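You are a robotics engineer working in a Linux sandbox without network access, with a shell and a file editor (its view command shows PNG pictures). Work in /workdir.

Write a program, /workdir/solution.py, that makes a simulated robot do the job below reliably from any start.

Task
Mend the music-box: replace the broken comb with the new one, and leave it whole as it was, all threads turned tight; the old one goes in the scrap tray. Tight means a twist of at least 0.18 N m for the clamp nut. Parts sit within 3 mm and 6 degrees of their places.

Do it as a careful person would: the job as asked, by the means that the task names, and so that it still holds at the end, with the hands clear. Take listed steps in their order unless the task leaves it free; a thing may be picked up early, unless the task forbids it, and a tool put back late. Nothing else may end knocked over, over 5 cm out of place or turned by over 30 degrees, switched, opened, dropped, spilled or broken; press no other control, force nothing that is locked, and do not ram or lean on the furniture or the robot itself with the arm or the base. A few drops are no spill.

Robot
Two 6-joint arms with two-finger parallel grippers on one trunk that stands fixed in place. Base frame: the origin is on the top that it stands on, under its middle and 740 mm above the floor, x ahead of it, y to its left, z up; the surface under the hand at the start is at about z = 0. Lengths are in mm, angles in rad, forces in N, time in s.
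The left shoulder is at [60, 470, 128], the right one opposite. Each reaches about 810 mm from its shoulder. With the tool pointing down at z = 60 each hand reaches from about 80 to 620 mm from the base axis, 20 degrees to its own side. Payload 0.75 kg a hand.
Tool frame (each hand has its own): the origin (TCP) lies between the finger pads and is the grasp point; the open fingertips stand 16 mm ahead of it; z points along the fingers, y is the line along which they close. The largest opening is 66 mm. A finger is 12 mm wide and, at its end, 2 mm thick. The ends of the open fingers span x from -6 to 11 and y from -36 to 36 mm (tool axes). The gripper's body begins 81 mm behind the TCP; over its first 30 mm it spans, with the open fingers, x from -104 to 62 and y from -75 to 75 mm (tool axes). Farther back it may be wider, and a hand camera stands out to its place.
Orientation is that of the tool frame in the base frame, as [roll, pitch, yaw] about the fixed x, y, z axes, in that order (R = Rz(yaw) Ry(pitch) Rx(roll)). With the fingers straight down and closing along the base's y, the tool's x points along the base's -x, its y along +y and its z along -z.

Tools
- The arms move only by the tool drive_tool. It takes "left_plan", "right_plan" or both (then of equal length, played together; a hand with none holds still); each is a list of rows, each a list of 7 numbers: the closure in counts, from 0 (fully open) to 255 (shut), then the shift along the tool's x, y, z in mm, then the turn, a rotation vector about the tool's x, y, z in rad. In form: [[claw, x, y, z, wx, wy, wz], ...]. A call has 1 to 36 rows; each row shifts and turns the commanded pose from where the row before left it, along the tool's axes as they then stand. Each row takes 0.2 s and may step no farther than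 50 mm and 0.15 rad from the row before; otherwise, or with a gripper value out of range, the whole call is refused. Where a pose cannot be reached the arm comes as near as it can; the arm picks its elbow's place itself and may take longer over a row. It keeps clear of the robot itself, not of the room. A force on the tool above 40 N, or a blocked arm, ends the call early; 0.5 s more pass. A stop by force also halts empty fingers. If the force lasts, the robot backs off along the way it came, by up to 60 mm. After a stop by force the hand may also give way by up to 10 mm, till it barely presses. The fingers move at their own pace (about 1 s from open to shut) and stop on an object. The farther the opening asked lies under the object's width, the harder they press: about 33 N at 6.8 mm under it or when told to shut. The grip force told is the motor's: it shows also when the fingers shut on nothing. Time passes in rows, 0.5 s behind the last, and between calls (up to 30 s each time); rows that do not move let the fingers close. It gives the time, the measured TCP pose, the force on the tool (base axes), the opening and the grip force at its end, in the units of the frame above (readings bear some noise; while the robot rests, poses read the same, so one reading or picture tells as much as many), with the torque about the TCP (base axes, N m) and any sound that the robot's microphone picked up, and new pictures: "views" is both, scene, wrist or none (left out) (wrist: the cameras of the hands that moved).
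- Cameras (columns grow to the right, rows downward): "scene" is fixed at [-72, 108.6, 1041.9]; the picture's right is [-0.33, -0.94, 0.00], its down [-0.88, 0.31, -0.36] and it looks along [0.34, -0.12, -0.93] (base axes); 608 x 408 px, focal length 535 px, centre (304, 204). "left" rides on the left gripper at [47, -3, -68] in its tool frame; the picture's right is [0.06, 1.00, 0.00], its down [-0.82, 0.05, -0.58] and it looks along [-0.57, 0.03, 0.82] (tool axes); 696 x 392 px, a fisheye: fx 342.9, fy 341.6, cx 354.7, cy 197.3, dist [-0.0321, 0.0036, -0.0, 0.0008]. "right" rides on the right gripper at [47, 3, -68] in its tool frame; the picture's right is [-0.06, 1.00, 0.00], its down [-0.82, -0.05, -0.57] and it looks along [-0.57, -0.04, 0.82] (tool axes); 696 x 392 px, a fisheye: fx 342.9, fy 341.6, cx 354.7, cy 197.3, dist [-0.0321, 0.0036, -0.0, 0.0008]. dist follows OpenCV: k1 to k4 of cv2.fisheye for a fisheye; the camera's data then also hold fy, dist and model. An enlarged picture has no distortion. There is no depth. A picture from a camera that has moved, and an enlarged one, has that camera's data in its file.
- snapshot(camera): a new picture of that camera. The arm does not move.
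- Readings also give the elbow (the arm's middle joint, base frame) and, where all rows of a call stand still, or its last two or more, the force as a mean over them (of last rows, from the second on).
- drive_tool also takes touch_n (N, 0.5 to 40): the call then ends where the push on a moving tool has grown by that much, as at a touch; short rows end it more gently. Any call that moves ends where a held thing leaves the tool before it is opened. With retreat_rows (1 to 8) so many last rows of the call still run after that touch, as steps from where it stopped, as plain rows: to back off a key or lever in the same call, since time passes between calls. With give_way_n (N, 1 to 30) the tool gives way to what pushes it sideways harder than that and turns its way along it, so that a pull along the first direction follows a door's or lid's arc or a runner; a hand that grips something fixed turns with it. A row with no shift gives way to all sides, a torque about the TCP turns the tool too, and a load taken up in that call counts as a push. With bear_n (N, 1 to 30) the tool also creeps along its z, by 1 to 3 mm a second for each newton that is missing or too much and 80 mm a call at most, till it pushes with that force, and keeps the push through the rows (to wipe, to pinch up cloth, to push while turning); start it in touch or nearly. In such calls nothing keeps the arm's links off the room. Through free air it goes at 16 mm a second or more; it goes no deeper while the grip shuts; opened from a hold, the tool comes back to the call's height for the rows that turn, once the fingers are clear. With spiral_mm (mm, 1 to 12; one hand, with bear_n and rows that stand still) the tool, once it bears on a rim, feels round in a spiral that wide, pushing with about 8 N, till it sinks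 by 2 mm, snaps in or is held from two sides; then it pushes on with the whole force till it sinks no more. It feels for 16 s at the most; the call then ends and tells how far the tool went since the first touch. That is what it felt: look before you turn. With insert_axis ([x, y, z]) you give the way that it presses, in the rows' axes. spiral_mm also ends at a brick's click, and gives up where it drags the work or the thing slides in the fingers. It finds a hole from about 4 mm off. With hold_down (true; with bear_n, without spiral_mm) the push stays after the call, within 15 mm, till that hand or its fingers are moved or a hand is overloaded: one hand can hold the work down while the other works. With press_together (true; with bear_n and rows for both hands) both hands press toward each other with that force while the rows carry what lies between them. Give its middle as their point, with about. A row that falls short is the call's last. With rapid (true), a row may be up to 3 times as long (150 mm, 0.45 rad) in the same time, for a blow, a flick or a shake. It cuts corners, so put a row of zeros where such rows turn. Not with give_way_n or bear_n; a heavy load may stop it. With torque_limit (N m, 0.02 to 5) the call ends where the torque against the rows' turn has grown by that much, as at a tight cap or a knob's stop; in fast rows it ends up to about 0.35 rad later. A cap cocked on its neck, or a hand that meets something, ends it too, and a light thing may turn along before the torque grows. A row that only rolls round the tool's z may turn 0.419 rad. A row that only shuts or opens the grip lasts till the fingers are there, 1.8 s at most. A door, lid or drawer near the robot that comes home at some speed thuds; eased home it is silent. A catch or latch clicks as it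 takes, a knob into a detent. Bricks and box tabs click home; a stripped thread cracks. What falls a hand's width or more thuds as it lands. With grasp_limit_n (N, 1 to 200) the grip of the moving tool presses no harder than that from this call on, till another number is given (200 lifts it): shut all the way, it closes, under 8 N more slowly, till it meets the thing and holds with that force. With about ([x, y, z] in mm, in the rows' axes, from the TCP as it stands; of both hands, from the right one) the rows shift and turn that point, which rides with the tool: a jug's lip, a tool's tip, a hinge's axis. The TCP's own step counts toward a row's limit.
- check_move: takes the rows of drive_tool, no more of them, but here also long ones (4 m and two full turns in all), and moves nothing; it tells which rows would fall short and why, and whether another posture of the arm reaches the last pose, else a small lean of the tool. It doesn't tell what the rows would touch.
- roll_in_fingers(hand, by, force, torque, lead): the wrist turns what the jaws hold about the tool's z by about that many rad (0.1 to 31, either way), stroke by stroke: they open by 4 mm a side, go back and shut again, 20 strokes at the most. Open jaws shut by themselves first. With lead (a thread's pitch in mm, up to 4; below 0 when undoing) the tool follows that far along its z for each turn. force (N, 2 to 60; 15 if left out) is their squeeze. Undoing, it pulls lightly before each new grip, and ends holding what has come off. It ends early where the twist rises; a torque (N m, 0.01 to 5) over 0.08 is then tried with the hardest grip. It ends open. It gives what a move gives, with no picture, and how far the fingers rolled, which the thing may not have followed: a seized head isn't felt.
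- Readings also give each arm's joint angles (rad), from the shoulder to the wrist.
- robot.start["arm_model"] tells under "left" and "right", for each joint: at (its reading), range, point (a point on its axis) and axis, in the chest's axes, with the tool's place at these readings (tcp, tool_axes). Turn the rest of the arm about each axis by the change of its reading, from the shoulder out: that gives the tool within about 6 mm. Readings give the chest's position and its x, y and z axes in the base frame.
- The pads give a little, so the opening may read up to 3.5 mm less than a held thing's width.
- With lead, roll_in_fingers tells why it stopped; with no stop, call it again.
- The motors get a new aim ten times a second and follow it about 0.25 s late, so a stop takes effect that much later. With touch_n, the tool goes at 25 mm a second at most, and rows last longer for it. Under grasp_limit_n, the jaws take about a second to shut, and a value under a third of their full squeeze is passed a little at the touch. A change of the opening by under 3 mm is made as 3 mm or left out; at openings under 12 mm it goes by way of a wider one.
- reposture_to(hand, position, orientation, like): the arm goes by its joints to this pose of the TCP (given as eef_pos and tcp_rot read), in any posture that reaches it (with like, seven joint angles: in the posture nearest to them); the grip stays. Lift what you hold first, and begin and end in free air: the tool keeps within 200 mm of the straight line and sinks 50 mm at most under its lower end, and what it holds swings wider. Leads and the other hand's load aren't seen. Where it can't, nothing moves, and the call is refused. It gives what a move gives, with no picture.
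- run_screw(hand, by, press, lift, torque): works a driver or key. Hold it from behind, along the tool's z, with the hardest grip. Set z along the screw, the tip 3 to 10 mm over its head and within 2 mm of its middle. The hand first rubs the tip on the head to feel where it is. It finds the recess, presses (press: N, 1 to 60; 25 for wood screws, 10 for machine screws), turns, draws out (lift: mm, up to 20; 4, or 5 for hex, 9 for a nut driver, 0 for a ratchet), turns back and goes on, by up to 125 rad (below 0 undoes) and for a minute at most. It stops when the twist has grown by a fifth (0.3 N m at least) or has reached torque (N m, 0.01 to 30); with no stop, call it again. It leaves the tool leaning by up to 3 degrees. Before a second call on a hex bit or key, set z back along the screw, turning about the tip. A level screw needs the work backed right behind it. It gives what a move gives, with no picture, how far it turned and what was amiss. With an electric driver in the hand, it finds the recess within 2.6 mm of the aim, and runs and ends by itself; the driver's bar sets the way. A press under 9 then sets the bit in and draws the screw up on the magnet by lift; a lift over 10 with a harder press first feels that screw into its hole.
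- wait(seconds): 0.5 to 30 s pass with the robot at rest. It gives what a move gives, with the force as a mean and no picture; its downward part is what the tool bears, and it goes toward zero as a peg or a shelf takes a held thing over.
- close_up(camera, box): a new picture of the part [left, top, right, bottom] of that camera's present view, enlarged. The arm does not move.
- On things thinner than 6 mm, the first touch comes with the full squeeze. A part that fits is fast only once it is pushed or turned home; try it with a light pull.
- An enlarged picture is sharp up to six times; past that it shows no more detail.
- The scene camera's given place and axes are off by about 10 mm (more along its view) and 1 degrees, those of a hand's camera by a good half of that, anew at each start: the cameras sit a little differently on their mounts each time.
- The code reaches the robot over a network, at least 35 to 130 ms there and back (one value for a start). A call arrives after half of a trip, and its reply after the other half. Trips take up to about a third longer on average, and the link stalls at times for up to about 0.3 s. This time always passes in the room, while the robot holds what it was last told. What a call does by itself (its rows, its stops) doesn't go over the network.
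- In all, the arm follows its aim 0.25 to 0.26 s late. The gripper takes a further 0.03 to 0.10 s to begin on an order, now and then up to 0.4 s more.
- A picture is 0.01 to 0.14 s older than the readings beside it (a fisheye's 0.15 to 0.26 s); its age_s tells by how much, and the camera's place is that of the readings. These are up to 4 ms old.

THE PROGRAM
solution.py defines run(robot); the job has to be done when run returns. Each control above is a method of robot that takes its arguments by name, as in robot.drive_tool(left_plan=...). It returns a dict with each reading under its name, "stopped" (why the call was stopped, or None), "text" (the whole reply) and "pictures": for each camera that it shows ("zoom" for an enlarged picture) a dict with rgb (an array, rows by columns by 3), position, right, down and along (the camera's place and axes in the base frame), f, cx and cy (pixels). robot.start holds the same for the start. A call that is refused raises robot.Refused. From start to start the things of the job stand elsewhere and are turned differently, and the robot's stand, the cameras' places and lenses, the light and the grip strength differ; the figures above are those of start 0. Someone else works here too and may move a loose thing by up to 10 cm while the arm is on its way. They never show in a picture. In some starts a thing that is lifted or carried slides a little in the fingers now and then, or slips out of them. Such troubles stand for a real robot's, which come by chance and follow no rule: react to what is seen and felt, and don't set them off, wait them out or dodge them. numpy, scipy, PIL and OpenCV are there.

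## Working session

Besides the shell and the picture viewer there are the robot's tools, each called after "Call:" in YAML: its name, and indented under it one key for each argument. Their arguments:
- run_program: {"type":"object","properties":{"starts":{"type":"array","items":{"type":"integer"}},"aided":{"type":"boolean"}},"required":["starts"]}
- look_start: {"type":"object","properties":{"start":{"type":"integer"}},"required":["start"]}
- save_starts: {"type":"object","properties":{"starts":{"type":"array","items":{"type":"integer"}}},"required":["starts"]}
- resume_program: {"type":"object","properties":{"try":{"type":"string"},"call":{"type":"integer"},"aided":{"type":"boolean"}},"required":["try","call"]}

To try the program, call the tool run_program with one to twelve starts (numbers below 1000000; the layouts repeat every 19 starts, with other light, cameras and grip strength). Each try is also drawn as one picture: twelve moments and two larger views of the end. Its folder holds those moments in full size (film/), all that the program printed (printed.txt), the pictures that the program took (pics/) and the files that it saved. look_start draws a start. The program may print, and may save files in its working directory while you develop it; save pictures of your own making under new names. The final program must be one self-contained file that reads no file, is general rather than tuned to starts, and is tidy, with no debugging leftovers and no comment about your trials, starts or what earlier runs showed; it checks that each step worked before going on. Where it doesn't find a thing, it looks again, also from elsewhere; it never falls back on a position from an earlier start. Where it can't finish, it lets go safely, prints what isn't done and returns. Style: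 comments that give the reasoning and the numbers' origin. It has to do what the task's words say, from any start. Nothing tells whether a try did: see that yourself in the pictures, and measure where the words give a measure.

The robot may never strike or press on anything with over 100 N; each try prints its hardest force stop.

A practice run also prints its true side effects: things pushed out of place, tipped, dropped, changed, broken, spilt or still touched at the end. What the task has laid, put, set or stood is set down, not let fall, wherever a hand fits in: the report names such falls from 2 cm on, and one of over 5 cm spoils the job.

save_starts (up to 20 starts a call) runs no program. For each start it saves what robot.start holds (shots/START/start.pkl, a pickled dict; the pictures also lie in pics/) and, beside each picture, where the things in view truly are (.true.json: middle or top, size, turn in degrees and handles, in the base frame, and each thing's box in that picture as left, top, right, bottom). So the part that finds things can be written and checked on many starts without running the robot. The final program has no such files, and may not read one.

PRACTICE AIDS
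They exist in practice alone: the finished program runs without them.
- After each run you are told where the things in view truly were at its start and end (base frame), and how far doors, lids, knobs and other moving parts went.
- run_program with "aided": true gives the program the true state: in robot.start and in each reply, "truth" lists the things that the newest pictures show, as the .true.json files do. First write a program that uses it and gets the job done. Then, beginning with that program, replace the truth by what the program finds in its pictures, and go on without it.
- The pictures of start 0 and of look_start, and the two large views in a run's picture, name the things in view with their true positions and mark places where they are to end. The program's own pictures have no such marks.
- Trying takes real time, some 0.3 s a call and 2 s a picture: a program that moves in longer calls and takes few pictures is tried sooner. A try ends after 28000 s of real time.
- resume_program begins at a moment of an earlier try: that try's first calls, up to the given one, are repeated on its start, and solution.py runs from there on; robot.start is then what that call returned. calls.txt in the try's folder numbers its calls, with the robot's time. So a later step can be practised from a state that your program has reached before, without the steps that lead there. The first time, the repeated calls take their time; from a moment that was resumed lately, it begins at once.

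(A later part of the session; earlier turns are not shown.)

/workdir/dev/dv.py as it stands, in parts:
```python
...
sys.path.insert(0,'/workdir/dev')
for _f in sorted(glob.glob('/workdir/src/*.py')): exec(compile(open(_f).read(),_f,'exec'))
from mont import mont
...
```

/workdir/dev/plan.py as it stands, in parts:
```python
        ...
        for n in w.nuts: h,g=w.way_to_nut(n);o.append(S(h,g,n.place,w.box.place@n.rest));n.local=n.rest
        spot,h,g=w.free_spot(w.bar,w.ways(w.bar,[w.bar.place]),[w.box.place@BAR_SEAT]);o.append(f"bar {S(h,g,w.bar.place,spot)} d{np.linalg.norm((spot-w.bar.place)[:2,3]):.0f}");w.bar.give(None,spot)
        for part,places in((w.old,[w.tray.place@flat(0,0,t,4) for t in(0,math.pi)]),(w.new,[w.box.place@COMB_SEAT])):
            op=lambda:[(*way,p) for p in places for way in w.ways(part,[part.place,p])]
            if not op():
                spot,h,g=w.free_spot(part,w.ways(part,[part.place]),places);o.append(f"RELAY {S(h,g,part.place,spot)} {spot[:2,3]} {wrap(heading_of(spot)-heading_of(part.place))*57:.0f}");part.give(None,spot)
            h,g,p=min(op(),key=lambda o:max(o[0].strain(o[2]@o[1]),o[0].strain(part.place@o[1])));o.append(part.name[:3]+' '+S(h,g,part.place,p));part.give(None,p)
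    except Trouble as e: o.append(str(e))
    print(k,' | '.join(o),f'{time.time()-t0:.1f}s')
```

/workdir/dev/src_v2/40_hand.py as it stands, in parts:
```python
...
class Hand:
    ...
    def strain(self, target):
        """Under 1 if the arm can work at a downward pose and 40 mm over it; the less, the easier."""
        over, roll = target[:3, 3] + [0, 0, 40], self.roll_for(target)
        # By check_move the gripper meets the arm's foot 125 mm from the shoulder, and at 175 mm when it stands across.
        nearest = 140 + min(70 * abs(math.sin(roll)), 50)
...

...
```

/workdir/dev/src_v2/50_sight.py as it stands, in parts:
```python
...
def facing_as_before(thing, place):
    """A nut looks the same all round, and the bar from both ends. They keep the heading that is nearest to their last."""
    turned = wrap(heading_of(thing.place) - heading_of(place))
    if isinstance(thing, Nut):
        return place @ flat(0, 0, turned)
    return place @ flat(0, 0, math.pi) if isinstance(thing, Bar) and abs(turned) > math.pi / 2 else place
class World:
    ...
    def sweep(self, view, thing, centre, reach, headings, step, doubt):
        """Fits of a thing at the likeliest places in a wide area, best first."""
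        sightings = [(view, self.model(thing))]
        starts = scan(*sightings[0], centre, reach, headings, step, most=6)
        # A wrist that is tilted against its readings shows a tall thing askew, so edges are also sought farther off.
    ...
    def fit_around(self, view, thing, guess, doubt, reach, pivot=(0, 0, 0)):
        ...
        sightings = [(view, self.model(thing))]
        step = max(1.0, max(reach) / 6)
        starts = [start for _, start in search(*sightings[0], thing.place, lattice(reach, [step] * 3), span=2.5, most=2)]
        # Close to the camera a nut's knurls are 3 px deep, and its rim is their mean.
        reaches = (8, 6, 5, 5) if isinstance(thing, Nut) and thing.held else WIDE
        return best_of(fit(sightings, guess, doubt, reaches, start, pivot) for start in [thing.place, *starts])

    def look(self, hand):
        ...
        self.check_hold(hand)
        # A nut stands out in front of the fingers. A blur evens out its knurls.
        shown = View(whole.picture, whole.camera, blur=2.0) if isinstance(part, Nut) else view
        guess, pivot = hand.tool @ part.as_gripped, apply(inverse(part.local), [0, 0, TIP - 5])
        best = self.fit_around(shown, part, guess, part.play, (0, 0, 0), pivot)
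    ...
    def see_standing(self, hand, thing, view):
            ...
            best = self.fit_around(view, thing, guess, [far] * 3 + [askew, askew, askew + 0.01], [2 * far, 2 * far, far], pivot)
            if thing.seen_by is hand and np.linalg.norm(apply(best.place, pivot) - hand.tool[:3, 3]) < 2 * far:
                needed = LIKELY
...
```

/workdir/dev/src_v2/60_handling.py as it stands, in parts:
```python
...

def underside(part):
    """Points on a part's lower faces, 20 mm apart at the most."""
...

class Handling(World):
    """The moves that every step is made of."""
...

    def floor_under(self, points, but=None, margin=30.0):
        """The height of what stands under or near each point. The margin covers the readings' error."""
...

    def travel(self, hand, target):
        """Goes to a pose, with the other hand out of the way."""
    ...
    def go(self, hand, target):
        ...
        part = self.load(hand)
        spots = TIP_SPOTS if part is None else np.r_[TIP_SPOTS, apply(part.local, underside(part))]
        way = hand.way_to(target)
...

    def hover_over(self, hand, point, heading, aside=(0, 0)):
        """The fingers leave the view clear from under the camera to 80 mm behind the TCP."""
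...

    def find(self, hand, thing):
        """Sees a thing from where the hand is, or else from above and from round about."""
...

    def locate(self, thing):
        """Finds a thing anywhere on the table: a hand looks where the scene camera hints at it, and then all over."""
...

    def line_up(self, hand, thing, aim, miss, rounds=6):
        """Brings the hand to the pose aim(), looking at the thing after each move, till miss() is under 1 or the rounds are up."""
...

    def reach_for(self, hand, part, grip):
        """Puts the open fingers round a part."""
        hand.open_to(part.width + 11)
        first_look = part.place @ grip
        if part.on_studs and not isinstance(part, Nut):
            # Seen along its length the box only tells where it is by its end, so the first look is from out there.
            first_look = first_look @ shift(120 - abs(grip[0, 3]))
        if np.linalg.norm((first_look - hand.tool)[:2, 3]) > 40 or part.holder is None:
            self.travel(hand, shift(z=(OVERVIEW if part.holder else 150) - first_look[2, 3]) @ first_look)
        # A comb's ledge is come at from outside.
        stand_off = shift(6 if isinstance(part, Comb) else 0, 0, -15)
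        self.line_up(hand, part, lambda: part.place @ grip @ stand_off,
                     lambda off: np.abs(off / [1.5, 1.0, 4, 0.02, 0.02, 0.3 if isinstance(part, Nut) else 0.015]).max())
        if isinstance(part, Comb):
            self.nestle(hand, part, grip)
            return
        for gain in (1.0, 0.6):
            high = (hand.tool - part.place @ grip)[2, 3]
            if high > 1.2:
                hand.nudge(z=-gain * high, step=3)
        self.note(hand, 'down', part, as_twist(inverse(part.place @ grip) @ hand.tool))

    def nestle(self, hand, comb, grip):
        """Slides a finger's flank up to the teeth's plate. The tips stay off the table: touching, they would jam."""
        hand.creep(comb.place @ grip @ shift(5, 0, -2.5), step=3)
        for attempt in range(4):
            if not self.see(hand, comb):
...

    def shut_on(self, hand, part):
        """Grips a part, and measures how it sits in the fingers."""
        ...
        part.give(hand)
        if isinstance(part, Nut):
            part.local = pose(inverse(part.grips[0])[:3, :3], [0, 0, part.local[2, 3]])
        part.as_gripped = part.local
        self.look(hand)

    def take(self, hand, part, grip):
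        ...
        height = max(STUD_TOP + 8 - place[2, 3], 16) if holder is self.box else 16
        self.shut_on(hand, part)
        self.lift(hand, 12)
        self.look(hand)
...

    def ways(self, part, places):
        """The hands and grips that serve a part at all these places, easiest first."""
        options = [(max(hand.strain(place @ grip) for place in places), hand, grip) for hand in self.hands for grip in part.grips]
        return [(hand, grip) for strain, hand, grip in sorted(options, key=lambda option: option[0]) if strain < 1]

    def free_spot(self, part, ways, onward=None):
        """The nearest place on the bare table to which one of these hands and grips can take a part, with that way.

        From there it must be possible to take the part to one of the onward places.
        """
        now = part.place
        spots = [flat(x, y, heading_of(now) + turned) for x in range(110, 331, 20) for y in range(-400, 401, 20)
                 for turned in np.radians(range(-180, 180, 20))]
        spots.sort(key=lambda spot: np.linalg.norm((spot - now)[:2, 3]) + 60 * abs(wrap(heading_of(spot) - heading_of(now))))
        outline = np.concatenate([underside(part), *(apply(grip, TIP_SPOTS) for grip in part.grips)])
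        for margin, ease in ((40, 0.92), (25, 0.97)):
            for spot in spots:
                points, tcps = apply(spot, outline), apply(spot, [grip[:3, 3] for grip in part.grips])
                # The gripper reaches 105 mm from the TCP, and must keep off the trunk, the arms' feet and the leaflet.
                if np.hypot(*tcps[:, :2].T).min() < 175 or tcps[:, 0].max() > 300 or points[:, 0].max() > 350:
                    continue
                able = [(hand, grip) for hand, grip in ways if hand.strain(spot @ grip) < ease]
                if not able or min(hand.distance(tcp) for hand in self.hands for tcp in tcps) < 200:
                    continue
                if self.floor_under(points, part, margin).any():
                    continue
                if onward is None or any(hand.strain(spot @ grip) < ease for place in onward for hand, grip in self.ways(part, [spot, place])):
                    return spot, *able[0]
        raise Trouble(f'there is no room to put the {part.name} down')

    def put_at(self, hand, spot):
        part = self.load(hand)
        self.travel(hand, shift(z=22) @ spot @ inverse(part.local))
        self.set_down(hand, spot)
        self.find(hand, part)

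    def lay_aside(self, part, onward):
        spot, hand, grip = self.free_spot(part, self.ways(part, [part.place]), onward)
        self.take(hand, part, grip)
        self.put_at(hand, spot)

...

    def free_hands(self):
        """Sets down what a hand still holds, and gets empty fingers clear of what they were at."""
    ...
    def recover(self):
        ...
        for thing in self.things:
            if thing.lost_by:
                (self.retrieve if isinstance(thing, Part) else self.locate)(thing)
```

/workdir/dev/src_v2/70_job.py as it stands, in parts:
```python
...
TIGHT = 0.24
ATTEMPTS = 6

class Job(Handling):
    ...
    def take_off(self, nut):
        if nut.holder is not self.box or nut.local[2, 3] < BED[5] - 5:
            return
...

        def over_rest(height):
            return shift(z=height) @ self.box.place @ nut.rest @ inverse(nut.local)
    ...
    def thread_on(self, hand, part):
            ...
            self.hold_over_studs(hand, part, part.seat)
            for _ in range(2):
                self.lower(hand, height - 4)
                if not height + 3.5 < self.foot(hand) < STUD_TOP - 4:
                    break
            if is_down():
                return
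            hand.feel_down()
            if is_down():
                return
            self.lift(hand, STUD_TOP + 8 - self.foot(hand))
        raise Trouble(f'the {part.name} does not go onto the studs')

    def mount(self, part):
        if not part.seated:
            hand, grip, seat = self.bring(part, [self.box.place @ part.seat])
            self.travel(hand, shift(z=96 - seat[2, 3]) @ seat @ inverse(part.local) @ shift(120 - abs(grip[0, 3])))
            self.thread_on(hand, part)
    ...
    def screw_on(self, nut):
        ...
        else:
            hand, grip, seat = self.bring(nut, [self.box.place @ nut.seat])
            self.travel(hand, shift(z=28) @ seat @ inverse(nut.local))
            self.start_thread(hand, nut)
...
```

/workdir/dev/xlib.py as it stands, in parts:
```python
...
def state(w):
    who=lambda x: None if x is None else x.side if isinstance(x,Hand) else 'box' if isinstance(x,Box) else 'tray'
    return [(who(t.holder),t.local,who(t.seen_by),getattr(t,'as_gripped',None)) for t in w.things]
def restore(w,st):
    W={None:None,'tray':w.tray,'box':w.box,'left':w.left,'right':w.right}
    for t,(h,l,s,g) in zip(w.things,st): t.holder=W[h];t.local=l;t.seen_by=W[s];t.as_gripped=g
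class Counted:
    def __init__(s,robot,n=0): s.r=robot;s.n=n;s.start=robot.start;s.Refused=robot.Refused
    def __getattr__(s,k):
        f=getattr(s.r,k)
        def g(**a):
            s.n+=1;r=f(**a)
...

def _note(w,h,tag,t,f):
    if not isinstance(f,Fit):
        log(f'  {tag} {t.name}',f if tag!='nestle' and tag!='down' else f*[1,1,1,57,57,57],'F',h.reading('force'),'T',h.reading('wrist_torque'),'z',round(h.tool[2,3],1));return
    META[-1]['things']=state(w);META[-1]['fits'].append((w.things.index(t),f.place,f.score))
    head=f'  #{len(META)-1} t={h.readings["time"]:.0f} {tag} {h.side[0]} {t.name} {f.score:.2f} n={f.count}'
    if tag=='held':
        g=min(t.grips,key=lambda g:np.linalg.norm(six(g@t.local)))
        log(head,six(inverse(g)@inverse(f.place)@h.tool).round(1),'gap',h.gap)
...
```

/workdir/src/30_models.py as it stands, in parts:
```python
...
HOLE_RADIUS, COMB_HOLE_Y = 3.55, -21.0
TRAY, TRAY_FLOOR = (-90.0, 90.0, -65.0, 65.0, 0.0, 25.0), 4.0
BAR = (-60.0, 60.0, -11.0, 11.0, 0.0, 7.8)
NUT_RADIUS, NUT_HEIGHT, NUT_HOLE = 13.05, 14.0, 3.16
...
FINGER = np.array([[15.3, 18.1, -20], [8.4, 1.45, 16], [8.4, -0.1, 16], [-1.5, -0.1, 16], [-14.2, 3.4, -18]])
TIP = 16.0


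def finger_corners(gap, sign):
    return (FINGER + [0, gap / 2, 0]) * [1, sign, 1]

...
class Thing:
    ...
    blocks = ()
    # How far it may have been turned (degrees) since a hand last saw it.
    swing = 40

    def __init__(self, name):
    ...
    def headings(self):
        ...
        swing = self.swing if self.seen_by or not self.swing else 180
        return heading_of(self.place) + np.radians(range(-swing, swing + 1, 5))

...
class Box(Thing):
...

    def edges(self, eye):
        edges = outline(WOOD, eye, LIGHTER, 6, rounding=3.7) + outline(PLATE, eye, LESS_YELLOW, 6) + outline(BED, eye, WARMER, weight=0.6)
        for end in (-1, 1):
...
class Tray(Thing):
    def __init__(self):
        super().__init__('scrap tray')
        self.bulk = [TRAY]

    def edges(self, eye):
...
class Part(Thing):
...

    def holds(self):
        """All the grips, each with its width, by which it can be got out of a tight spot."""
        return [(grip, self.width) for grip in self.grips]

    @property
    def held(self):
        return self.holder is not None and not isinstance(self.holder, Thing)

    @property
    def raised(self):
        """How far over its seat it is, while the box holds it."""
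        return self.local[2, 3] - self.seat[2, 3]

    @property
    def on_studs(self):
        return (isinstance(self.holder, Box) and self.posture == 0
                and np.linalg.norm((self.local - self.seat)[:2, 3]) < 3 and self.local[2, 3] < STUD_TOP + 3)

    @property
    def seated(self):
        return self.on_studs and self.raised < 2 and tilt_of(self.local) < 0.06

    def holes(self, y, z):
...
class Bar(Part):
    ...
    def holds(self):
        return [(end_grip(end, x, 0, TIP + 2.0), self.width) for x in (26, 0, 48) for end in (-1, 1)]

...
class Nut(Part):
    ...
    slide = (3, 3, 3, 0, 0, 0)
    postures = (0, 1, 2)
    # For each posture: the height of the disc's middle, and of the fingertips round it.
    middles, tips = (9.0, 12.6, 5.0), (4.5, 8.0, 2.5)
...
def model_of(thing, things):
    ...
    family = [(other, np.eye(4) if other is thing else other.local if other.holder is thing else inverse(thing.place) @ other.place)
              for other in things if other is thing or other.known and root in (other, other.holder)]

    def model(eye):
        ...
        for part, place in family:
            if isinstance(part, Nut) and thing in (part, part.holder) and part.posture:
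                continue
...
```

```bash
cd /workdir; cat > dev/ed.py <<'P'
def rep(f,a,b):
    s=open(f).read();assert s.count(a)==1,(f,a,s.count(a));open(f,'w').write(s.replace(a,b))
def cut(f,a,b,new):
    s=open(f).read();assert s.count(a)==1,(f,a,s.count(a));i=s.index(a);j=s.index(b,i) if b else len(s);open(f,'w').write(s[:i]+new+s[j:])
G,V,M,H,S,A,J=('/workdir/src/'+n+'.py' for n in('10_geometry','20_vision','30_models','40_hand','50_sight','60_handling','70_job'))
P
python - <<'P'
exec(open('dev/ed.py').read())
rep(M,"""            if isinstance(part, Nut) and thing in (part, part.holder) and part.posture:
                continue
            back = inverse(place)
            hidden |= behind(apply(back, edges.points), apply(back, eye), [shrunk(block, 0.8) for block in part.blocks])
""","""            if not (part is thing and isinstance(thing, Nut)):
                back = inverse(place)
                hidden |= behind(apply(back, edges.points), apply(back, eye), [shrunk(block, 0.8) for block in part.blocks])
""")
rep(M,"if other is thing or other.known and root in (other, other.holder)]","if other is thing or root in (other, other.holder) and not other.lost_by]")
rep(M,"""    # How far it may have been turned (degrees) since a hand last saw it.
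    swing = 40
""","""    # How far it may have been turned since a hand last saw it, and the steps in which that is searched (degrees).
    swing, stride = 40, 5
""")
rep(M,"range(-swing, swing + 1, 5)","range(-swing, swing + 1, self.stride)")
rep(M,"    postures = (0, 1, 2)\n","    postures, stride = (0, 1, 2), 12\n")
rep(M,"TRAY, TRAY_FLOOR = (-90.0, 90.0, -65.0, 65.0, 0.0, 25.0), 4.0\n","TRAY, TRAY_FLOOR, TRAY_WALL = (-90.0, 90.0, -65.0, 65.0, 0.0, 25.0), 4.0, 6.0\n")
rep(M,"        self.bulk = [TRAY]\n","""        x0, x1, y0, y1, _, top = TRAY
        self.bulk = [(x0, x1, y0, y1, 0, TRAY_FLOOR), *[(x, x + TRAY_WALL, y0, y1, 0, top) for x in (x0, x1 - TRAY_WALL)],
                     *[(x0, x1, y, y + TRAY_WALL, 0, top) for y in (y0, y1 - TRAY_WALL)]]
""")
rep(M,"""        \"\"\"All the grips, each with its width, by which it can be got out of a tight spot.\"\"\"
        return [(grip, self.width) for grip in self.grips]
""","""        \"\"\"All the grips by which it can be got out of a tight spot.\"\"\"
        return self.grips

    def width_at(self, grip):
        return self.width

    def tool_at(self, grip):
        return self.place @ grip
""")
rep(M,"[(end_grip(end, x, 0, TIP + 2.0), self.width) for x in (26, 0, 48) for end in (-1, 1)]","self.grips if self.on_studs else [end_grip(end, x, 0, TIP + 2.0) for x in (26, 0, 48) for end in (-1, 1)]")
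cut(M,"""    def holds(self):
        if self.posture != 1:""","    def edges(self, eye):\n        \"\"\"Its knurled",'''    def holds(self):
        if self.posture == 1:
            return [self.grip_at(end * math.pi / 2) for end in (-1, 1)] + [shift(y=-2) @ self.grip_at(heading) for heading in (0, math.pi)]
        # One that leans is taken by the two sides that are level.
        grips = [self.grip_at(heading) for heading in np.radians(range(-90, 270, 15))]
        return [grip for grip in grips if abs((self.place @ grip)[2, 1]) < 0.12]

    def width_at(self, grip):
        """Across its faces the pads meet the hub, or the disc alone."""
        return 11.0 if self.posture == 1 and abs(grip[1, 1]) > 0.7 else self.across

    def tool_at(self, grip):
        """The fingers do not follow its lean."""
        middle = apply(self.place, [0, 0, self.middles[self.posture]])
        return shift(*middle) @ pose(levelling(self.place)) @ shift(*-middle) @ self.place @ grip

    def turning_grip(self):
        """A slanting grip that keeps the fingertips 2 mm off the table, before and after a quarter turn."""
        x, z = (4.0, 12.5) if self.posture == 1 else (0.0, 13.5)
        return downward([0, 0, self.middles[self.posture]], -math.pi / 2) @ twist([0, 0, 0, 0, SLANT, 0]) @ shift(-x, 0, -z)

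''')
rep(M,"TIP = 16.0\n","""TIP = 16.0
# The gripper's body meets the table when the hand slants by 48 degrees one way or 60 the other. A quarter turn
# from this slant stays 8 degrees short of both.
SLANT = math.radians(39)
""")
# hand
rep(H,"""        \"\"\"Under 1 if the arm can work at a downward pose and 40 mm over it; the less, the easier.\"\"\"
        over, roll = target[:3, 3] + [0, 0, 40], self.roll_for(target)
""","""        \"\"\"Under 1 if the arm can work at a pose and 40 mm over it; the less, the easier.\"\"\"
        # What counts is the wrist, 185 mm behind the TCP.
        over, roll = apply(target, [0, 0, -185]) + [0, 0, 40 - 185], self.roll_for(target)
""")
# sight
rep(S,"""    if isinstance(thing, Nut):
        return""","""    if not thing.swing:
        return""")
rep(S,'"""A nut looks the same all round,','"""A nut that lies flat looks the same all round,')
cut(S,"        sightings = [(view, self.model(thing))]\n        step = max","        step = max","""        reaches = WIDE
        if isinstance(thing, Nut) and np.linalg.norm(view.eye(thing.place)) < 130:
            # This close a nut's knurls are 3 px deep, and its rim is their mean.
            view, reaches = view.copy().smooth(2.0), (8, 6, 5, 5)
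        sightings = [(view, self.model(thing))]
""")
cut(S,"        # Close to the camera a nut's","        return best_of(fit(sightings, guess","")
cut(S,"        # A nut stands out in front of the fingers.","        guess, pivot = hand.tool @ part.as_gripped","""        # A nut stands out in front of the fingers.
        shown = whole if isinstance(part, Nut) else view
""")
rep(S,"if thing.seen_by is hand and np.linalg","if thing.seen_by is hand and np.linalg") 
# handling
cut(A,"def underside(part):","class Handling",'''# The lowest corners of the gripper's body.
BODY_SPOTS = np.array([[x, y, -81] for x in (-104, -20, 62) for y in (-75, 0, 75)], float)


def underside(part, pitch=20.0):
    """Points on a part's lower faces, that far apart at the most."""
    def spread(a, b):
        return np.linspace(a, b, math.ceil((b - a) / pitch) + 1)
    return np.array([[x, y, block[4]] for block in part.blocks for x in spread(*block[:2]) for y in spread(*block[2:4])])


def open_fingers(width):
    """Points on the fingers when they are open for a part of that width."""
    root, tip = FINGER[0], FINGER[1]
    return np.array([[x, side * (width / 2 + 5.5 + y), z] for k in (0, 0.15, 0.3, 0.6, 1) for _, back, z in [tip + k * (root - tip)]
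                     for x in (-2 - 12 * k, 3, 9 + 6 * k) for y in (0, back) for side in (-1, 1)])


''')
cut(A,"    def floor_under(self","    def travel(",'''    def obstacles(self, points, but):
        """For each block of the other things: the height of its top, and how far the points are beside it (or within it)."""
        for thing in self.things:
            if thing is not but and thing.known:
                x, y, _ = apply(inverse(thing.place), points).T
                for x0, x1, y0, y1, _, top in thing.bulk:
                    dx, dy = np.maximum(x0 - x, x - x1), np.maximum(y0 - y, y - y1)
                    beside = np.where((dx > 0) & (dy > 0), np.hypot(dx, dy), np.maximum(dx, dy))
                    yield apply(thing.place, np.column_stack([x.clip(x0, x1), y.clip(y0, y1), 0 * x + top]))[:, 2], beside

    def floor_under(self, points, but=None, margin=30.0):
        """The height of what stands under or near each point. The margin covers the readings' error."""
        return functools.reduce(np.maximum, (top * (beside < margin) for top, beside in self.obstacles(points, but)), np.zeros(len(points)))

    def room(self, part, grip):
        """How much room the open fingers have round a part, up to 5 mm."""
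        points = apply(part.tool_at(grip), open_fingers(part.width_at(grip)))
        if points[:, 2].min() < -1:
            return -20.0
        return min(5.0, *(np.maximum(beside, 3 * (points[:, 2] - top + 1)).min() for top, beside in self.obstacles(points, part)))

''')
rep(A,"spots = TIP_SPOTS if part is None else np.r_[TIP_SPOTS, apply(part.local, underside(part))]","spots = np.concatenate([TIP_SPOTS, BODY_SPOTS] + ([apply(part.local, underside(part))] if part else []))")
cut(A,"    def hover_over(","    def find(",'''    def hover_over(self, hand, point, heading, aside=(0, 0), height=OVERVIEW):
        """The fingers leave the view clear from under the camera to 80 mm behind the TCP."""
        target = shift(*aside) @ downward([*point[:2], height], heading) @ shift(25)
        # The leaflet stands at the back of the table.
        target[0, 3] = np.clip(target[0, 3], 150, 400)
        self.travel(hand, target)

''')
cut(A,"    def locate(self, thing):","    def line_up(",'''    def lookouts(self, thing):
        """Takes a hand to one place after another from where a thing may show, and gives that hand and the place.

        First comes where the thing last was, then where the scene camera hints at it, and then the whole table.
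        """
        if thing.lost_by:
            hand, last = thing.lost_by, laid_flat(thing.place, 0)
            hand.open_to(OPENING)
            heading = heading_of(hand.tool)
            for aside in ASIDES:
                self.hover_over(hand, last[:3, 3], heading, aside)
                yield hand, last
        for hand in self.hands:
            self.rest(hand)
        hints = self.hints(thing)[:3]
        everywhere = [flat(x, y, math.pi / 2) for y in (-400, -250, -100, 100, 250, 400) for x in (220, 400)]
        for guess, aside in [(hint, aside) for aside in ASIDES[:3] for hint in hints] + [(spot, (0, 0)) for spot in everywhere]:
            hand = min(self.hands, key=lambda h: h.distance(guess[:3, 3]))
            # The picture is widest across the camera's side.
            across = min((guess @ downward([0, 0, 0], end * math.pi / 2) for end in (-1, 1)), key=lambda tool: abs(hand.roll_for(tool)))
            self.hover_over(hand, guess[:3, 3], heading_of(across), aside)
            yield hand, guess

    def locate(self, thing):
        """Finds a thing that stands on the table."""
        last = thing.local
        for hand, guess in self.lookouts(thing):
            thing.local, thing.seen_by = guess, None
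            if self.see_standing(hand, thing, self.without_others(self.look(hand), thing)):
                thing.lost_by = None
                return
            thing.local = last
        raise Trouble(f'the {thing.name} is nowhere to be seen')

    def retrieve(self, part):
        """Finds a part that has got away. What looks like it from above is then looked at from close by."""
        part.give(None)
        part.seen_by, tried = None, []
        for hand, last in self.lookouts(part):
            for _ in range(2):
                found = self.fallen(hand, part, last[:3, 3], 120, 2.0, tried)
                if not found:
                    break
                middle = found[2][:3, 3]
                tried.append(middle)
                hand = min(self.hands, key=lambda h: h.distance(middle) - 200 * (h is hand))
                height = max(middle[2] + (70 if isinstance(part, Nut) else 110), self.floor_under(middle[None], part, 60)[0] + 45)
                self.hover_over(hand, middle, heading_of(hand.tool), height=height)
                found = self.fallen(hand, part, middle, 20, 1.0)
                if found and found[0] > SURE:
                    self.settle(part, *found[1:])
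                    part.seen_by, part.lost_by = hand, None
                    return
                break
        raise Trouble(f'the {part.name} is nowhere to be seen')

    def fallen(self, hand, part, point, reach, step, but=()):
        """The likeliest way in which a part lies near a point, by a new picture: its score, posture and place, or None."""
        view = self.look(hand)
        near = [thing for thing in (self.box, self.tray) if np.linalg.norm(thing.place[:2, 3] - point[:2]) < 260]
        any(self.see_standing(hand, thing, view) for thing in near)
        for other in self.things:
            if other is not part and other.known and type(other) is type(part):
                view = view.without(other.place, other.blocks)
        found = []
        for posture in part.postures:
            part.lie(posture)
            for height in (2, 25, 45, 62) if self.box in near else (2,):
                fits = self.sweep(view, part, [*point[:2], height], reach, part.headings(), step, [10, 10, 8, 0.1, 0.1, 0.1])
                found += [(f.score, posture, f.place) for f in fits if f.score > LIKELY and self.can_lie(part, f.place)
                          and all(np.linalg.norm(f.place[:2, 3] - other[:2]) > 15 for other in but)]
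        found.sort(key=lambda f: -f[0])
        self.note(hand, 'fallen', part, found)
        return found[0] if found else None

    def can_lie(self, part, place):
        """Whether a part at this place is neither in the air nor within something."""
        points = apply(place, underside(part, 5))
        over = points[:, 2] - self.floor_under(points, part, 1)
        return over.min() < 12 and np.median(over) > -12

    def settle(self, part, posture, place):
        """Works out what a part that was seen at this place lies on."""
        part.lie(posture)
        place = facing_as_before(part, place)
        floors = self.floor_under(apply(place, underside(part, 5)), part, 1)
        height = floors[floors < place[2, 3] + 6].max(initial=0)
        level = tilt_of(place) < (0.15 if isinstance(part, Nut) else 0.07) and abs(place[2, 3] - height) < 6
        if level:
            place = laid_flat(place, height)
        if level and not height:
            part.give(None, place)
        else:
            holder = min((self.box, self.tray), key=lambda thing: np.linalg.norm((thing.place - place)[:2, 3]) - 50 * (thing is self.box))
            part.give(holder, inverse(holder.place) @ place)

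''')
rep(A,"""            for _ in range(2):
                found = self.fallen(hand, part, last[:3, 3], 120, 2.0, tried)
                if not found:
                    break
                middle = found[2][:3, 3]
                tried.append(middle)
                hand = min(self.hands, key=lambda h: h.distance(middle) - 200 * (h is hand))
                height = max(middle[2] + (70 if isinstance(part, Nut) else 110), self.floor_under(middle[None], part, 60)[0] + 45)
                self.hover_over(hand, middle, heading_of(hand.tool), height=height)
                found = self.fallen(hand, part, middle, 20, 1.0)
                if found and found[0] > SURE:
                    self.settle(part, *found[1:])
                    part.seen_by, part.lost_by = hand, None
                    return
                break
""","""            found = self.fallen(hand, part, last[:3, 3], 120, 2.0, tried)
            if found:
                middle = found[2][:3, 3]
                tried.append(middle)
                height = max(middle[2] + (70 if isinstance(part, Nut) else 110), self.floor_under(middle[None], part, 60)[0] + 45)
                self.hover_over(hand, middle, heading_of(hand.tool), height=height)
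                found = self.fallen(hand, part, middle, 20, 1.0)
            if found and found[0] > SURE:
                self.settle(part, *found[1:])
                part.seen_by, part.lost_by = hand, None
                return
""")
cut(A,"    def reach_for(","    def nestle(",'''    def reach_for(self, hand, part, grip):
        """Puts the open fingers round a part."""
        part.width = part.width_at(grip)
        hand.open_to(part.width + 11)
        first_look = part.tool_at(grip)
        if part.on_studs and not isinstance(part, Nut):
            # Seen along its length the box only tells where it is by its end, so the first look is from out there.
            first_look = first_look @ shift(120 - abs(grip[0, 3]))
        if np.linalg.norm((first_look - hand.tool)[:2, 3]) > 40 or part.holder is None:
            height = OVERVIEW if part.holder else 100 if isinstance(part, Nut) else 150
            self.travel(hand, shift(z=height - first_look[2, 3]) @ first_look)
        # A comb's ledge is come at from outside.
        outside = shift(6 if isinstance(part, Comb) else 0)
        askew = 0.3 if not part.swing else 0.06 if isinstance(part, Nut) else 0.015
        self.line_up(hand, part, lambda: shift(z=15) @ part.tool_at(grip) @ outside,
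                     lambda off: np.abs(off / [1.5, 1.0, 4, 0.02, 0.02, askew]).max())
        if isinstance(part, Comb):
            self.nestle(hand, part, grip)
            return
        for gain in (1.0, 0.6):
            high = (hand.tool - part.tool_at(grip))[2, 3]
            if high > 1.2:
                hand.nudge(z=-gain * high, step=3)
        self.note(hand, 'down', part, as_twist(inverse(part.tool_at(grip)) @ hand.tool))

''')
rep(A,"def shut_on(self, hand, part):","def shut_on(self, hand, part, grip):")
rep(A,"""        if isinstance(part, Nut):
            part.local = pose(inverse(part.grips[0])[:3, :3], [0, 0, part.local[2, 3]])
""","""        if isinstance(part, Nut):
            # The jaws centre a nut and square it up.
            part.local = shift(z=part.local[2, 3] - inverse(grip)[2, 3]) @ inverse(grip)
""")
rep(A,"        self.shut_on(hand, part)\n","        self.shut_on(hand, part, grip)\n")
cut(A,"    def ways(self, part, places):","    def free_hands(",'''    def ways(self, part, places):
        """The hands and grips that serve a part at all these places, easiest first."""
        options = [(max(hand.strain(place @ grip) for place in places), hand, grip) for hand in self.hands for grip in part.grips]
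        return [(hand, grip) for strain, hand, grip in sorted(options, key=lambda option: option[0]) if strain < 1]

    def ways_out(self, part):
        """The hands and grips that can take a part from where it lies. Room for the fingers counts more than ease."""
        options = [(hand.strain(part.tool_at(grip)), self.room(part, grip), hand, grip) for hand in self.hands for grip in part.holds()]
        options = sorted((option for option in options if option[0] < 1.05), key=lambda o: o[0] + (o[0] > 1) - o[1] / 5)
        return [(hand, grip) for _, room, hand, grip in options if room > options[0][1] - 2]

    def is_bare(self, points, but, margin):
        """Whether a hand can work low over these points. The trunk, the arms' feet and the leaflet stand round the table."""
        return (np.hypot(*points[:, :2].T).min() > 110 and points[:, 0].max() < 420 and np.abs(points[:, 1]).max() < 540
                and min(hand.distance(point) for hand in self.hands for point in points) > 130
                and np.all(self.floor_under(points, but, margin) <= np.maximum(points[:, 2] - 15, 0)))

    def free_spot(self, part, ways, suits=None):
        """The nearest place on the bare table that suits and to which one of these hands and grips can take a part, with that way."""
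        now = part.place
        spots = [flat(x, y, heading_of(now) + turned) for x in range(110, 331, 20) for y in range(-440, 441, 20)
                 for turned in np.radians(range(-180, 180, 20))]
        spots.sort(key=lambda spot: np.linalg.norm((spot - now)[:2, 3]) + 60 * abs(wrap(heading_of(spot) - heading_of(now))))
        outline = np.concatenate([underside(part), *(apply(grip, TIP_SPOTS) for grip in part.grips)])
        for margin, ease in ((40, 0.92), (25, 0.97)):
            for spot in spots:
                points, tcps = apply(spot, outline), apply(spot, [grip[:3, 3] for grip in part.grips])
                # The gripper reaches 105 mm from the TCP, and must keep off the trunk, the arms' feet and the leaflet.
                if np.hypot(*tcps[:, :2].T).min() < 175 or tcps[:, 0].max() > 315 or points[:, 0].max() > 350:
                    continue
                if min(hand.distance(tcp) for hand in self.hands for tcp in tcps) < 200 or self.floor_under(points, part, margin).any():
                    continue
                able = next(((hand, grip) for hand, grip in ways if hand.strain(spot @ grip) < ease), None)
                if able and (suits is None or suits(spot, ease)):
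                    return spot, *able
        raise Trouble(f'there is no room to put the {part.name} down')

    def put_at(self, hand, spot):
        part = self.load(hand)
        self.travel(hand, shift(z=22) @ spot @ inverse(part.local))
        self.set_down(hand, spot)
        if isinstance(part, Nut):
            # It may have toppled.
            part.lost_by = hand
            self.retrieve(part)
        else:
            self.find(hand, part)

    def shift_to(self, part, suits):
        spot, hand, grip = self.free_spot(part, self.ways_out(part), suits)
        self.take(hand, part, grip)
        self.put_at(hand, spot)

    def lay_aside(self, part, onward):
        """Puts a part on the table, at a spot from which it can be taken to one of the onward places."""
        self.shift_to(part, lambda spot, ease: any(
            hand.strain(spot @ grip) < ease for place in onward for hand, grip in self.ways(part, [spot, place])))

    def turner(self, nut, spot, ease=1.0):
        """The hand that has reach and room to give a nut at this spot a quarter turn, or None.

        The hand slants across its arm. Slanting along it, the wrist would straighten and flip over.
        """
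        first = spot @ nut.turning_grip()
        tools = [first, first @ twist([0, 0, 0, 0, -math.pi / 2, 0])]
        if self.is_bare(np.concatenate([apply(tool, BODY_SPOTS) for tool in tools]), nut, 15):
            for hand in self.hands:
                if 0.9 < abs(hand.roll_for(first)) < 2.0 and max(map(hand.strain, tools)) < ease:
                    return hand
        return None

    def stand_up(self, nut):
        """Turns a fallen nut upright on the table, a quarter turn at a time."""
        for _ in range(6):
            if not nut.posture:
                return
            if nut.posture == 2 and nut.holder is None:
                # On its face it can be taken from any side.
                nut.local = max((nut.local @ flat(0, 0, turned) for turned in np.radians(range(0, 360, 20))),
                                key=lambda spot: self.turner(nut, spot) is not None)
            hand = nut.holder is None and self.turner(nut, nut.place)
            if not hand:
                self.shift_to(nut, lambda spot, ease: self.turner(nut, spot, ease - 0.05))
                continue
            spot, shape = nut.place, nut.shape
            self.take(hand, nut, nut.turning_grip())
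            nut.lie(nut.posture - 1)
            nut.local = nut.as_gripped = nut.local @ shape @ inverse(nut.shape)
            self.put_at(hand, spot)
        raise Trouble(f'the {nut.name} does not stand upright')

    def bring(self, part, places):
        """Takes a part in a hand and grip that serve for one of these places; if none does, by way of the table."""
        def options():
            if not part.swing:
                part.local = part.local @ flat(0, 0, heading_of(places[0]) - heading_of(part.place))
            return [(hand, grip, place) for place in places for hand, grip in self.ways(part, [part.place, place]) if self.room(part, grip) > -1]
        if not options() or isinstance(part, Nut) and tilt_of(part.local) > 0.1:
            self.lay_aside(part, places)
        if not options() or part.posture:
            raise Trouble(f'the {part.name} cannot be taken as it lies')
        hand, grip, place = min(options(), key=lambda o: max(o[0].strain(o[2] @ o[1]), o[0].strain(part.place @ o[1])))
        self.take(hand, part, grip)
        return hand, grip, place

''')
cut(J,"""        if nut.holder is not self.box or nut.local[2, 3] < BED[5] - 5:""","        def over_rest(",'''        if not nut.on_studs:
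            # One that has fallen on the box or into the tray must not stay in the way.
            if nut.holder and np.linalg.norm((nut.place - self.box.place @ nut.rest)[:3, 3]) > 15:
                self.lay_aside(nut, [self.box.place @ nut.seat])
            return
        hand, grip = self.way_to_nut(nut)
        self.reach_for(hand, nut, grip)
        self.unscrew(hand, nut)

''')
rep(J,"""        else:
            hand, grip, seat = self.bring(nut,""","""        else:
            self.stand_up(nut)
            hand, grip, seat = self.bring(nut,""")
rep(J,"ATTEMPTS = 6","ATTEMPTS = 8")
rep(A,"""            if thing.lost_by:
                (self.retrieve""","""            if thing.lost_by:
                (self.retrieve""")
P
python - <<'P'
exec(open('/workdir/dev/ed.py').read())
X='/workdir/dev/xlib.py'
rep(X,"getattr(t,'as_gripped',None)) for t","getattr(t,'as_gripped',None),getattr(t,'posture',0),who(t.lost_by)) for t")
rep(X,"for t,(h,l,s,g) in zip(w.things,st): t.holder=W[h];t.local=l;t.seen_by=W[s];t.as_gripped=g","""for t,(h,l,s,g,*e) in zip(w.things,st):
        t.holder=W[h];t.local=l;t.seen_by=W[s];t.as_gripped=g
        if e and isinstance(t,Part): t.lie(e[0])""")
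rep(X,"""def _note(w,h,tag,t,f):
""","""def _note(w,h,tag,t,f):
    if tag=='fallen':
        META[-1]['things']=state(w);META[-1]['fallen']=(w.things.index(t),f[:8]);META[-1]['box']=w.box.place
        log(f'  #{len(META)-1} fallen {h.side[0]} {t.name}',*[f'| {s:.2f} p{k} {p[:3,3].round(0)} h{heading_of(p)*57.3:.0f} t{tilt_of(p)*57.3:.0f}' for s,k,p in f[:3]]);tr(h,t.name.split()[-1]);return
""")
rep(X,"g=min(t.grips,key","g=min(t.grips+([t.turning_grip()] if isinstance(t,Nut) else []),key")
rep('/workdir/dev/dv.py',"""[h];t.local=l
""","""[h];t.local=l
    for t,e in zip(w.things,x['things']):
        if len(e)>4:
            t.lost_by=e[5]
            if isinstance(t,Part): t.lie(e[4])
""")
P
python dev/plan.py 2>&1 | tail -3; sed -i 's/w.free_spot(w.bar,w.ways(w.bar,\[w.bar.place\]),\[w.box.place@BAR_SEAT\])/w.free_spot(w.bar,w.ways_out(w.bar),SU(w.bar,[w.box.place@BAR_SEAT]))/; s/w.free_spot(part,w.ways(part,\[part.place\]),places)/w.free_spot(part,w.ways_out(part),SU(part,places))/; s/w.ways(part,\[part.place,p\])\]/w.ways(part,[part.place,p]) if w.room(part,way[1])>-1]/; s/^    try:/    SU=lambda part,onward:lambda spot,ease:any(h.strain(spot@g)<ease for p in onward for h,g in w.ways(part,[spot,p]))\n    try:/' dev/plan.py
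python - <<'P'
exec(open('/workdir/dev/ed.py').read())
rep('/workdir/dev/plan.py',"    except Trouble as e","""        w.old.give(w.tray,flat(0,0,0,4));w.new.give(w.box,COMB_SEAT);w.bar.give(w.box,BAR_SEAT)
        for n in w.nuts:
            o.append(f'room{w.room(n,n.grips[0]):.0f}');n.lie(2);spot,h,g=w.free_spot(n,w.ways_out(n),lambda s,e:w.turner(n,s,e-.05));t=w.turner(n,spot);o.append(f'flip {h.side[0]}{t.side[0]} {spot[:2,3]} {t.roll_for(spot@n.turning_grip()):.1f}')
    except Trouble as e""")
P
python dev/plan.py 2>&1 | cut -c1-250
```

```text
    if able and (suits is None or suits(spot, ease)):
                                  ~~~~~^^^^^^^^^^^^
TypeError: 'list' object is not callable
0 l0.85 | r0.74 | bar r0.76 d157 | bro l0.81 | new r0.71 | room5 | flip rr [ 130. -200.] -1.5 | room5 | flip rr [ 130. -200.] -1.5 2.0s
1 l0.71 | l0.83 | bar l0.72 d111 | bro l0.80 | new r0.98 | room5 | flip ll [170. 240.] -1.1 | room5 | flip rr [ 190. -100.] -1.7 1.6s
2 l0.63 | l0.85 | bar r0.97 d258 | bro l0.80 | new r0.92 | room5 | there is no room to put the left nut down 7.4s
3 r0.71 | r0.70 | bar r0.77 d93 | RELAY r0.92 [130.  80.] -159 | bro l0.71 | new r0.92 | room5 | there is no room to put the left nut down 10.3s
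4 r0.90 | r0.68 | bar r0.71 d134 | bro l0.96 | new r0.83 | room5 | flip rr [ 210. -320.] -1.3 | room5 | flip rr [ 210. -320.] -1.3 2.6s
5 l0.87 | r0.78 | bar r0.80 d137 | bro l0.94 | new r0.75 | room5 | flip rr [ 150. -200.] -1.7 | room5 | flip rr [ 190. -240.] -1.1 2.3s
6 r0.84 | r0.69 | bar r0.70 d112 | bro l0.97 | new r0.85 | room5 | flip rr [ 190. -240.] -1.7 | room5 | flip rr [ 210. -280.] -1.2 2.1s
7 l0.77 | r0.85 | bar l0.79 d141 | bro l0.77 | new r0.82 | room5 | there is no room to put the left nut down 6.7s
8 l0.83 | r0.81 | bar l0.85 d190 | bro l0.79 | new r0.93 | room5 | flip ll [130. 180.] 1.9 | room5 | flip rr [ 210. -220.] -1.1 1.4s
9 r0.85 | r0.75 | bar r0.76 d121 | bro l0.93 | new r0.97 | room5 | flip rr [ 190. -200.] -1.8 | room5 | flip rr [ 230. -220.] -1.3 2.1s
10 l0.86 | r0.81 | bar l0.88 d137 | bro l0.84 | RELAY r0.96 [ 230. -320.] 20 | new r0.92 | room5 | flip ll [170. 120.] 1.9 | room5 | flip rr [ 210. -220.] -1.4 1.3s
11 l0.86 | r0.87 | bar r0.87 d118 | bro l0.83 | new r0.85 | room5 | flip rr [ 110. -160.] -1.0 | room5 | flip rr [ 250. -160.] -1.3 1.8s
12 l0.87 | r0.74 | bar l0.88 d173 | bro l0.85 | new r0.75 | room5 | flip ll [150. 160.] 1.7 | room5 | flip rr [ 230. -320.] -1.6 2.0s
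13 l0.85 | r0.79 | bar l0.86 d157 | bro l0.83 | new r0.76 | room5 | flip rr [ 110. -220.] -1.7 | room5 | flip rr [ 110. -220.] -1.7 2.7s
14 r0.77 | r0.60 | bar r0.75 d106 | bro l0.97 | new r0.89 | room5 | flip rr [ 270. -380.] -1.4 | room5 | flip rr [ 270. -380.] -1.4 6.4s
15 r0.91 | r0.74 | bar l0.94 d159 | bro l0.91 | new r1.00 | room5 | flip ll [190. 100.] 1.5 | room5 | flip rr [ 250. -340.] -1.3 1.8s
16 l0.82 | r0.78 | bar r0.79 d149 | bro l0.83 | new r0.89 | room5 | flip ll [110. 220.] 1.9 | room5 | flip rr [ 150. -200.] -1.4 1.2s
17 l0.82 | r0.79 | bar r0.81 d197 | bro l0.79 | RELAY r0.86 [ 250. -280.] -40 | new r0.86 | room5 | flip rr [ 210. -240.] -1.0 | room5 | flip rr [ 210. -240.] -1.0 2.7s
18 l0.96 | r0.82 | bar r0.83 d113 | bro l0.93 | new r0.79 | room5 | flip rr [ 130. -160.] -1.0 | room5 | flip rr [ 250. -220.] -1.3 1.6s
```

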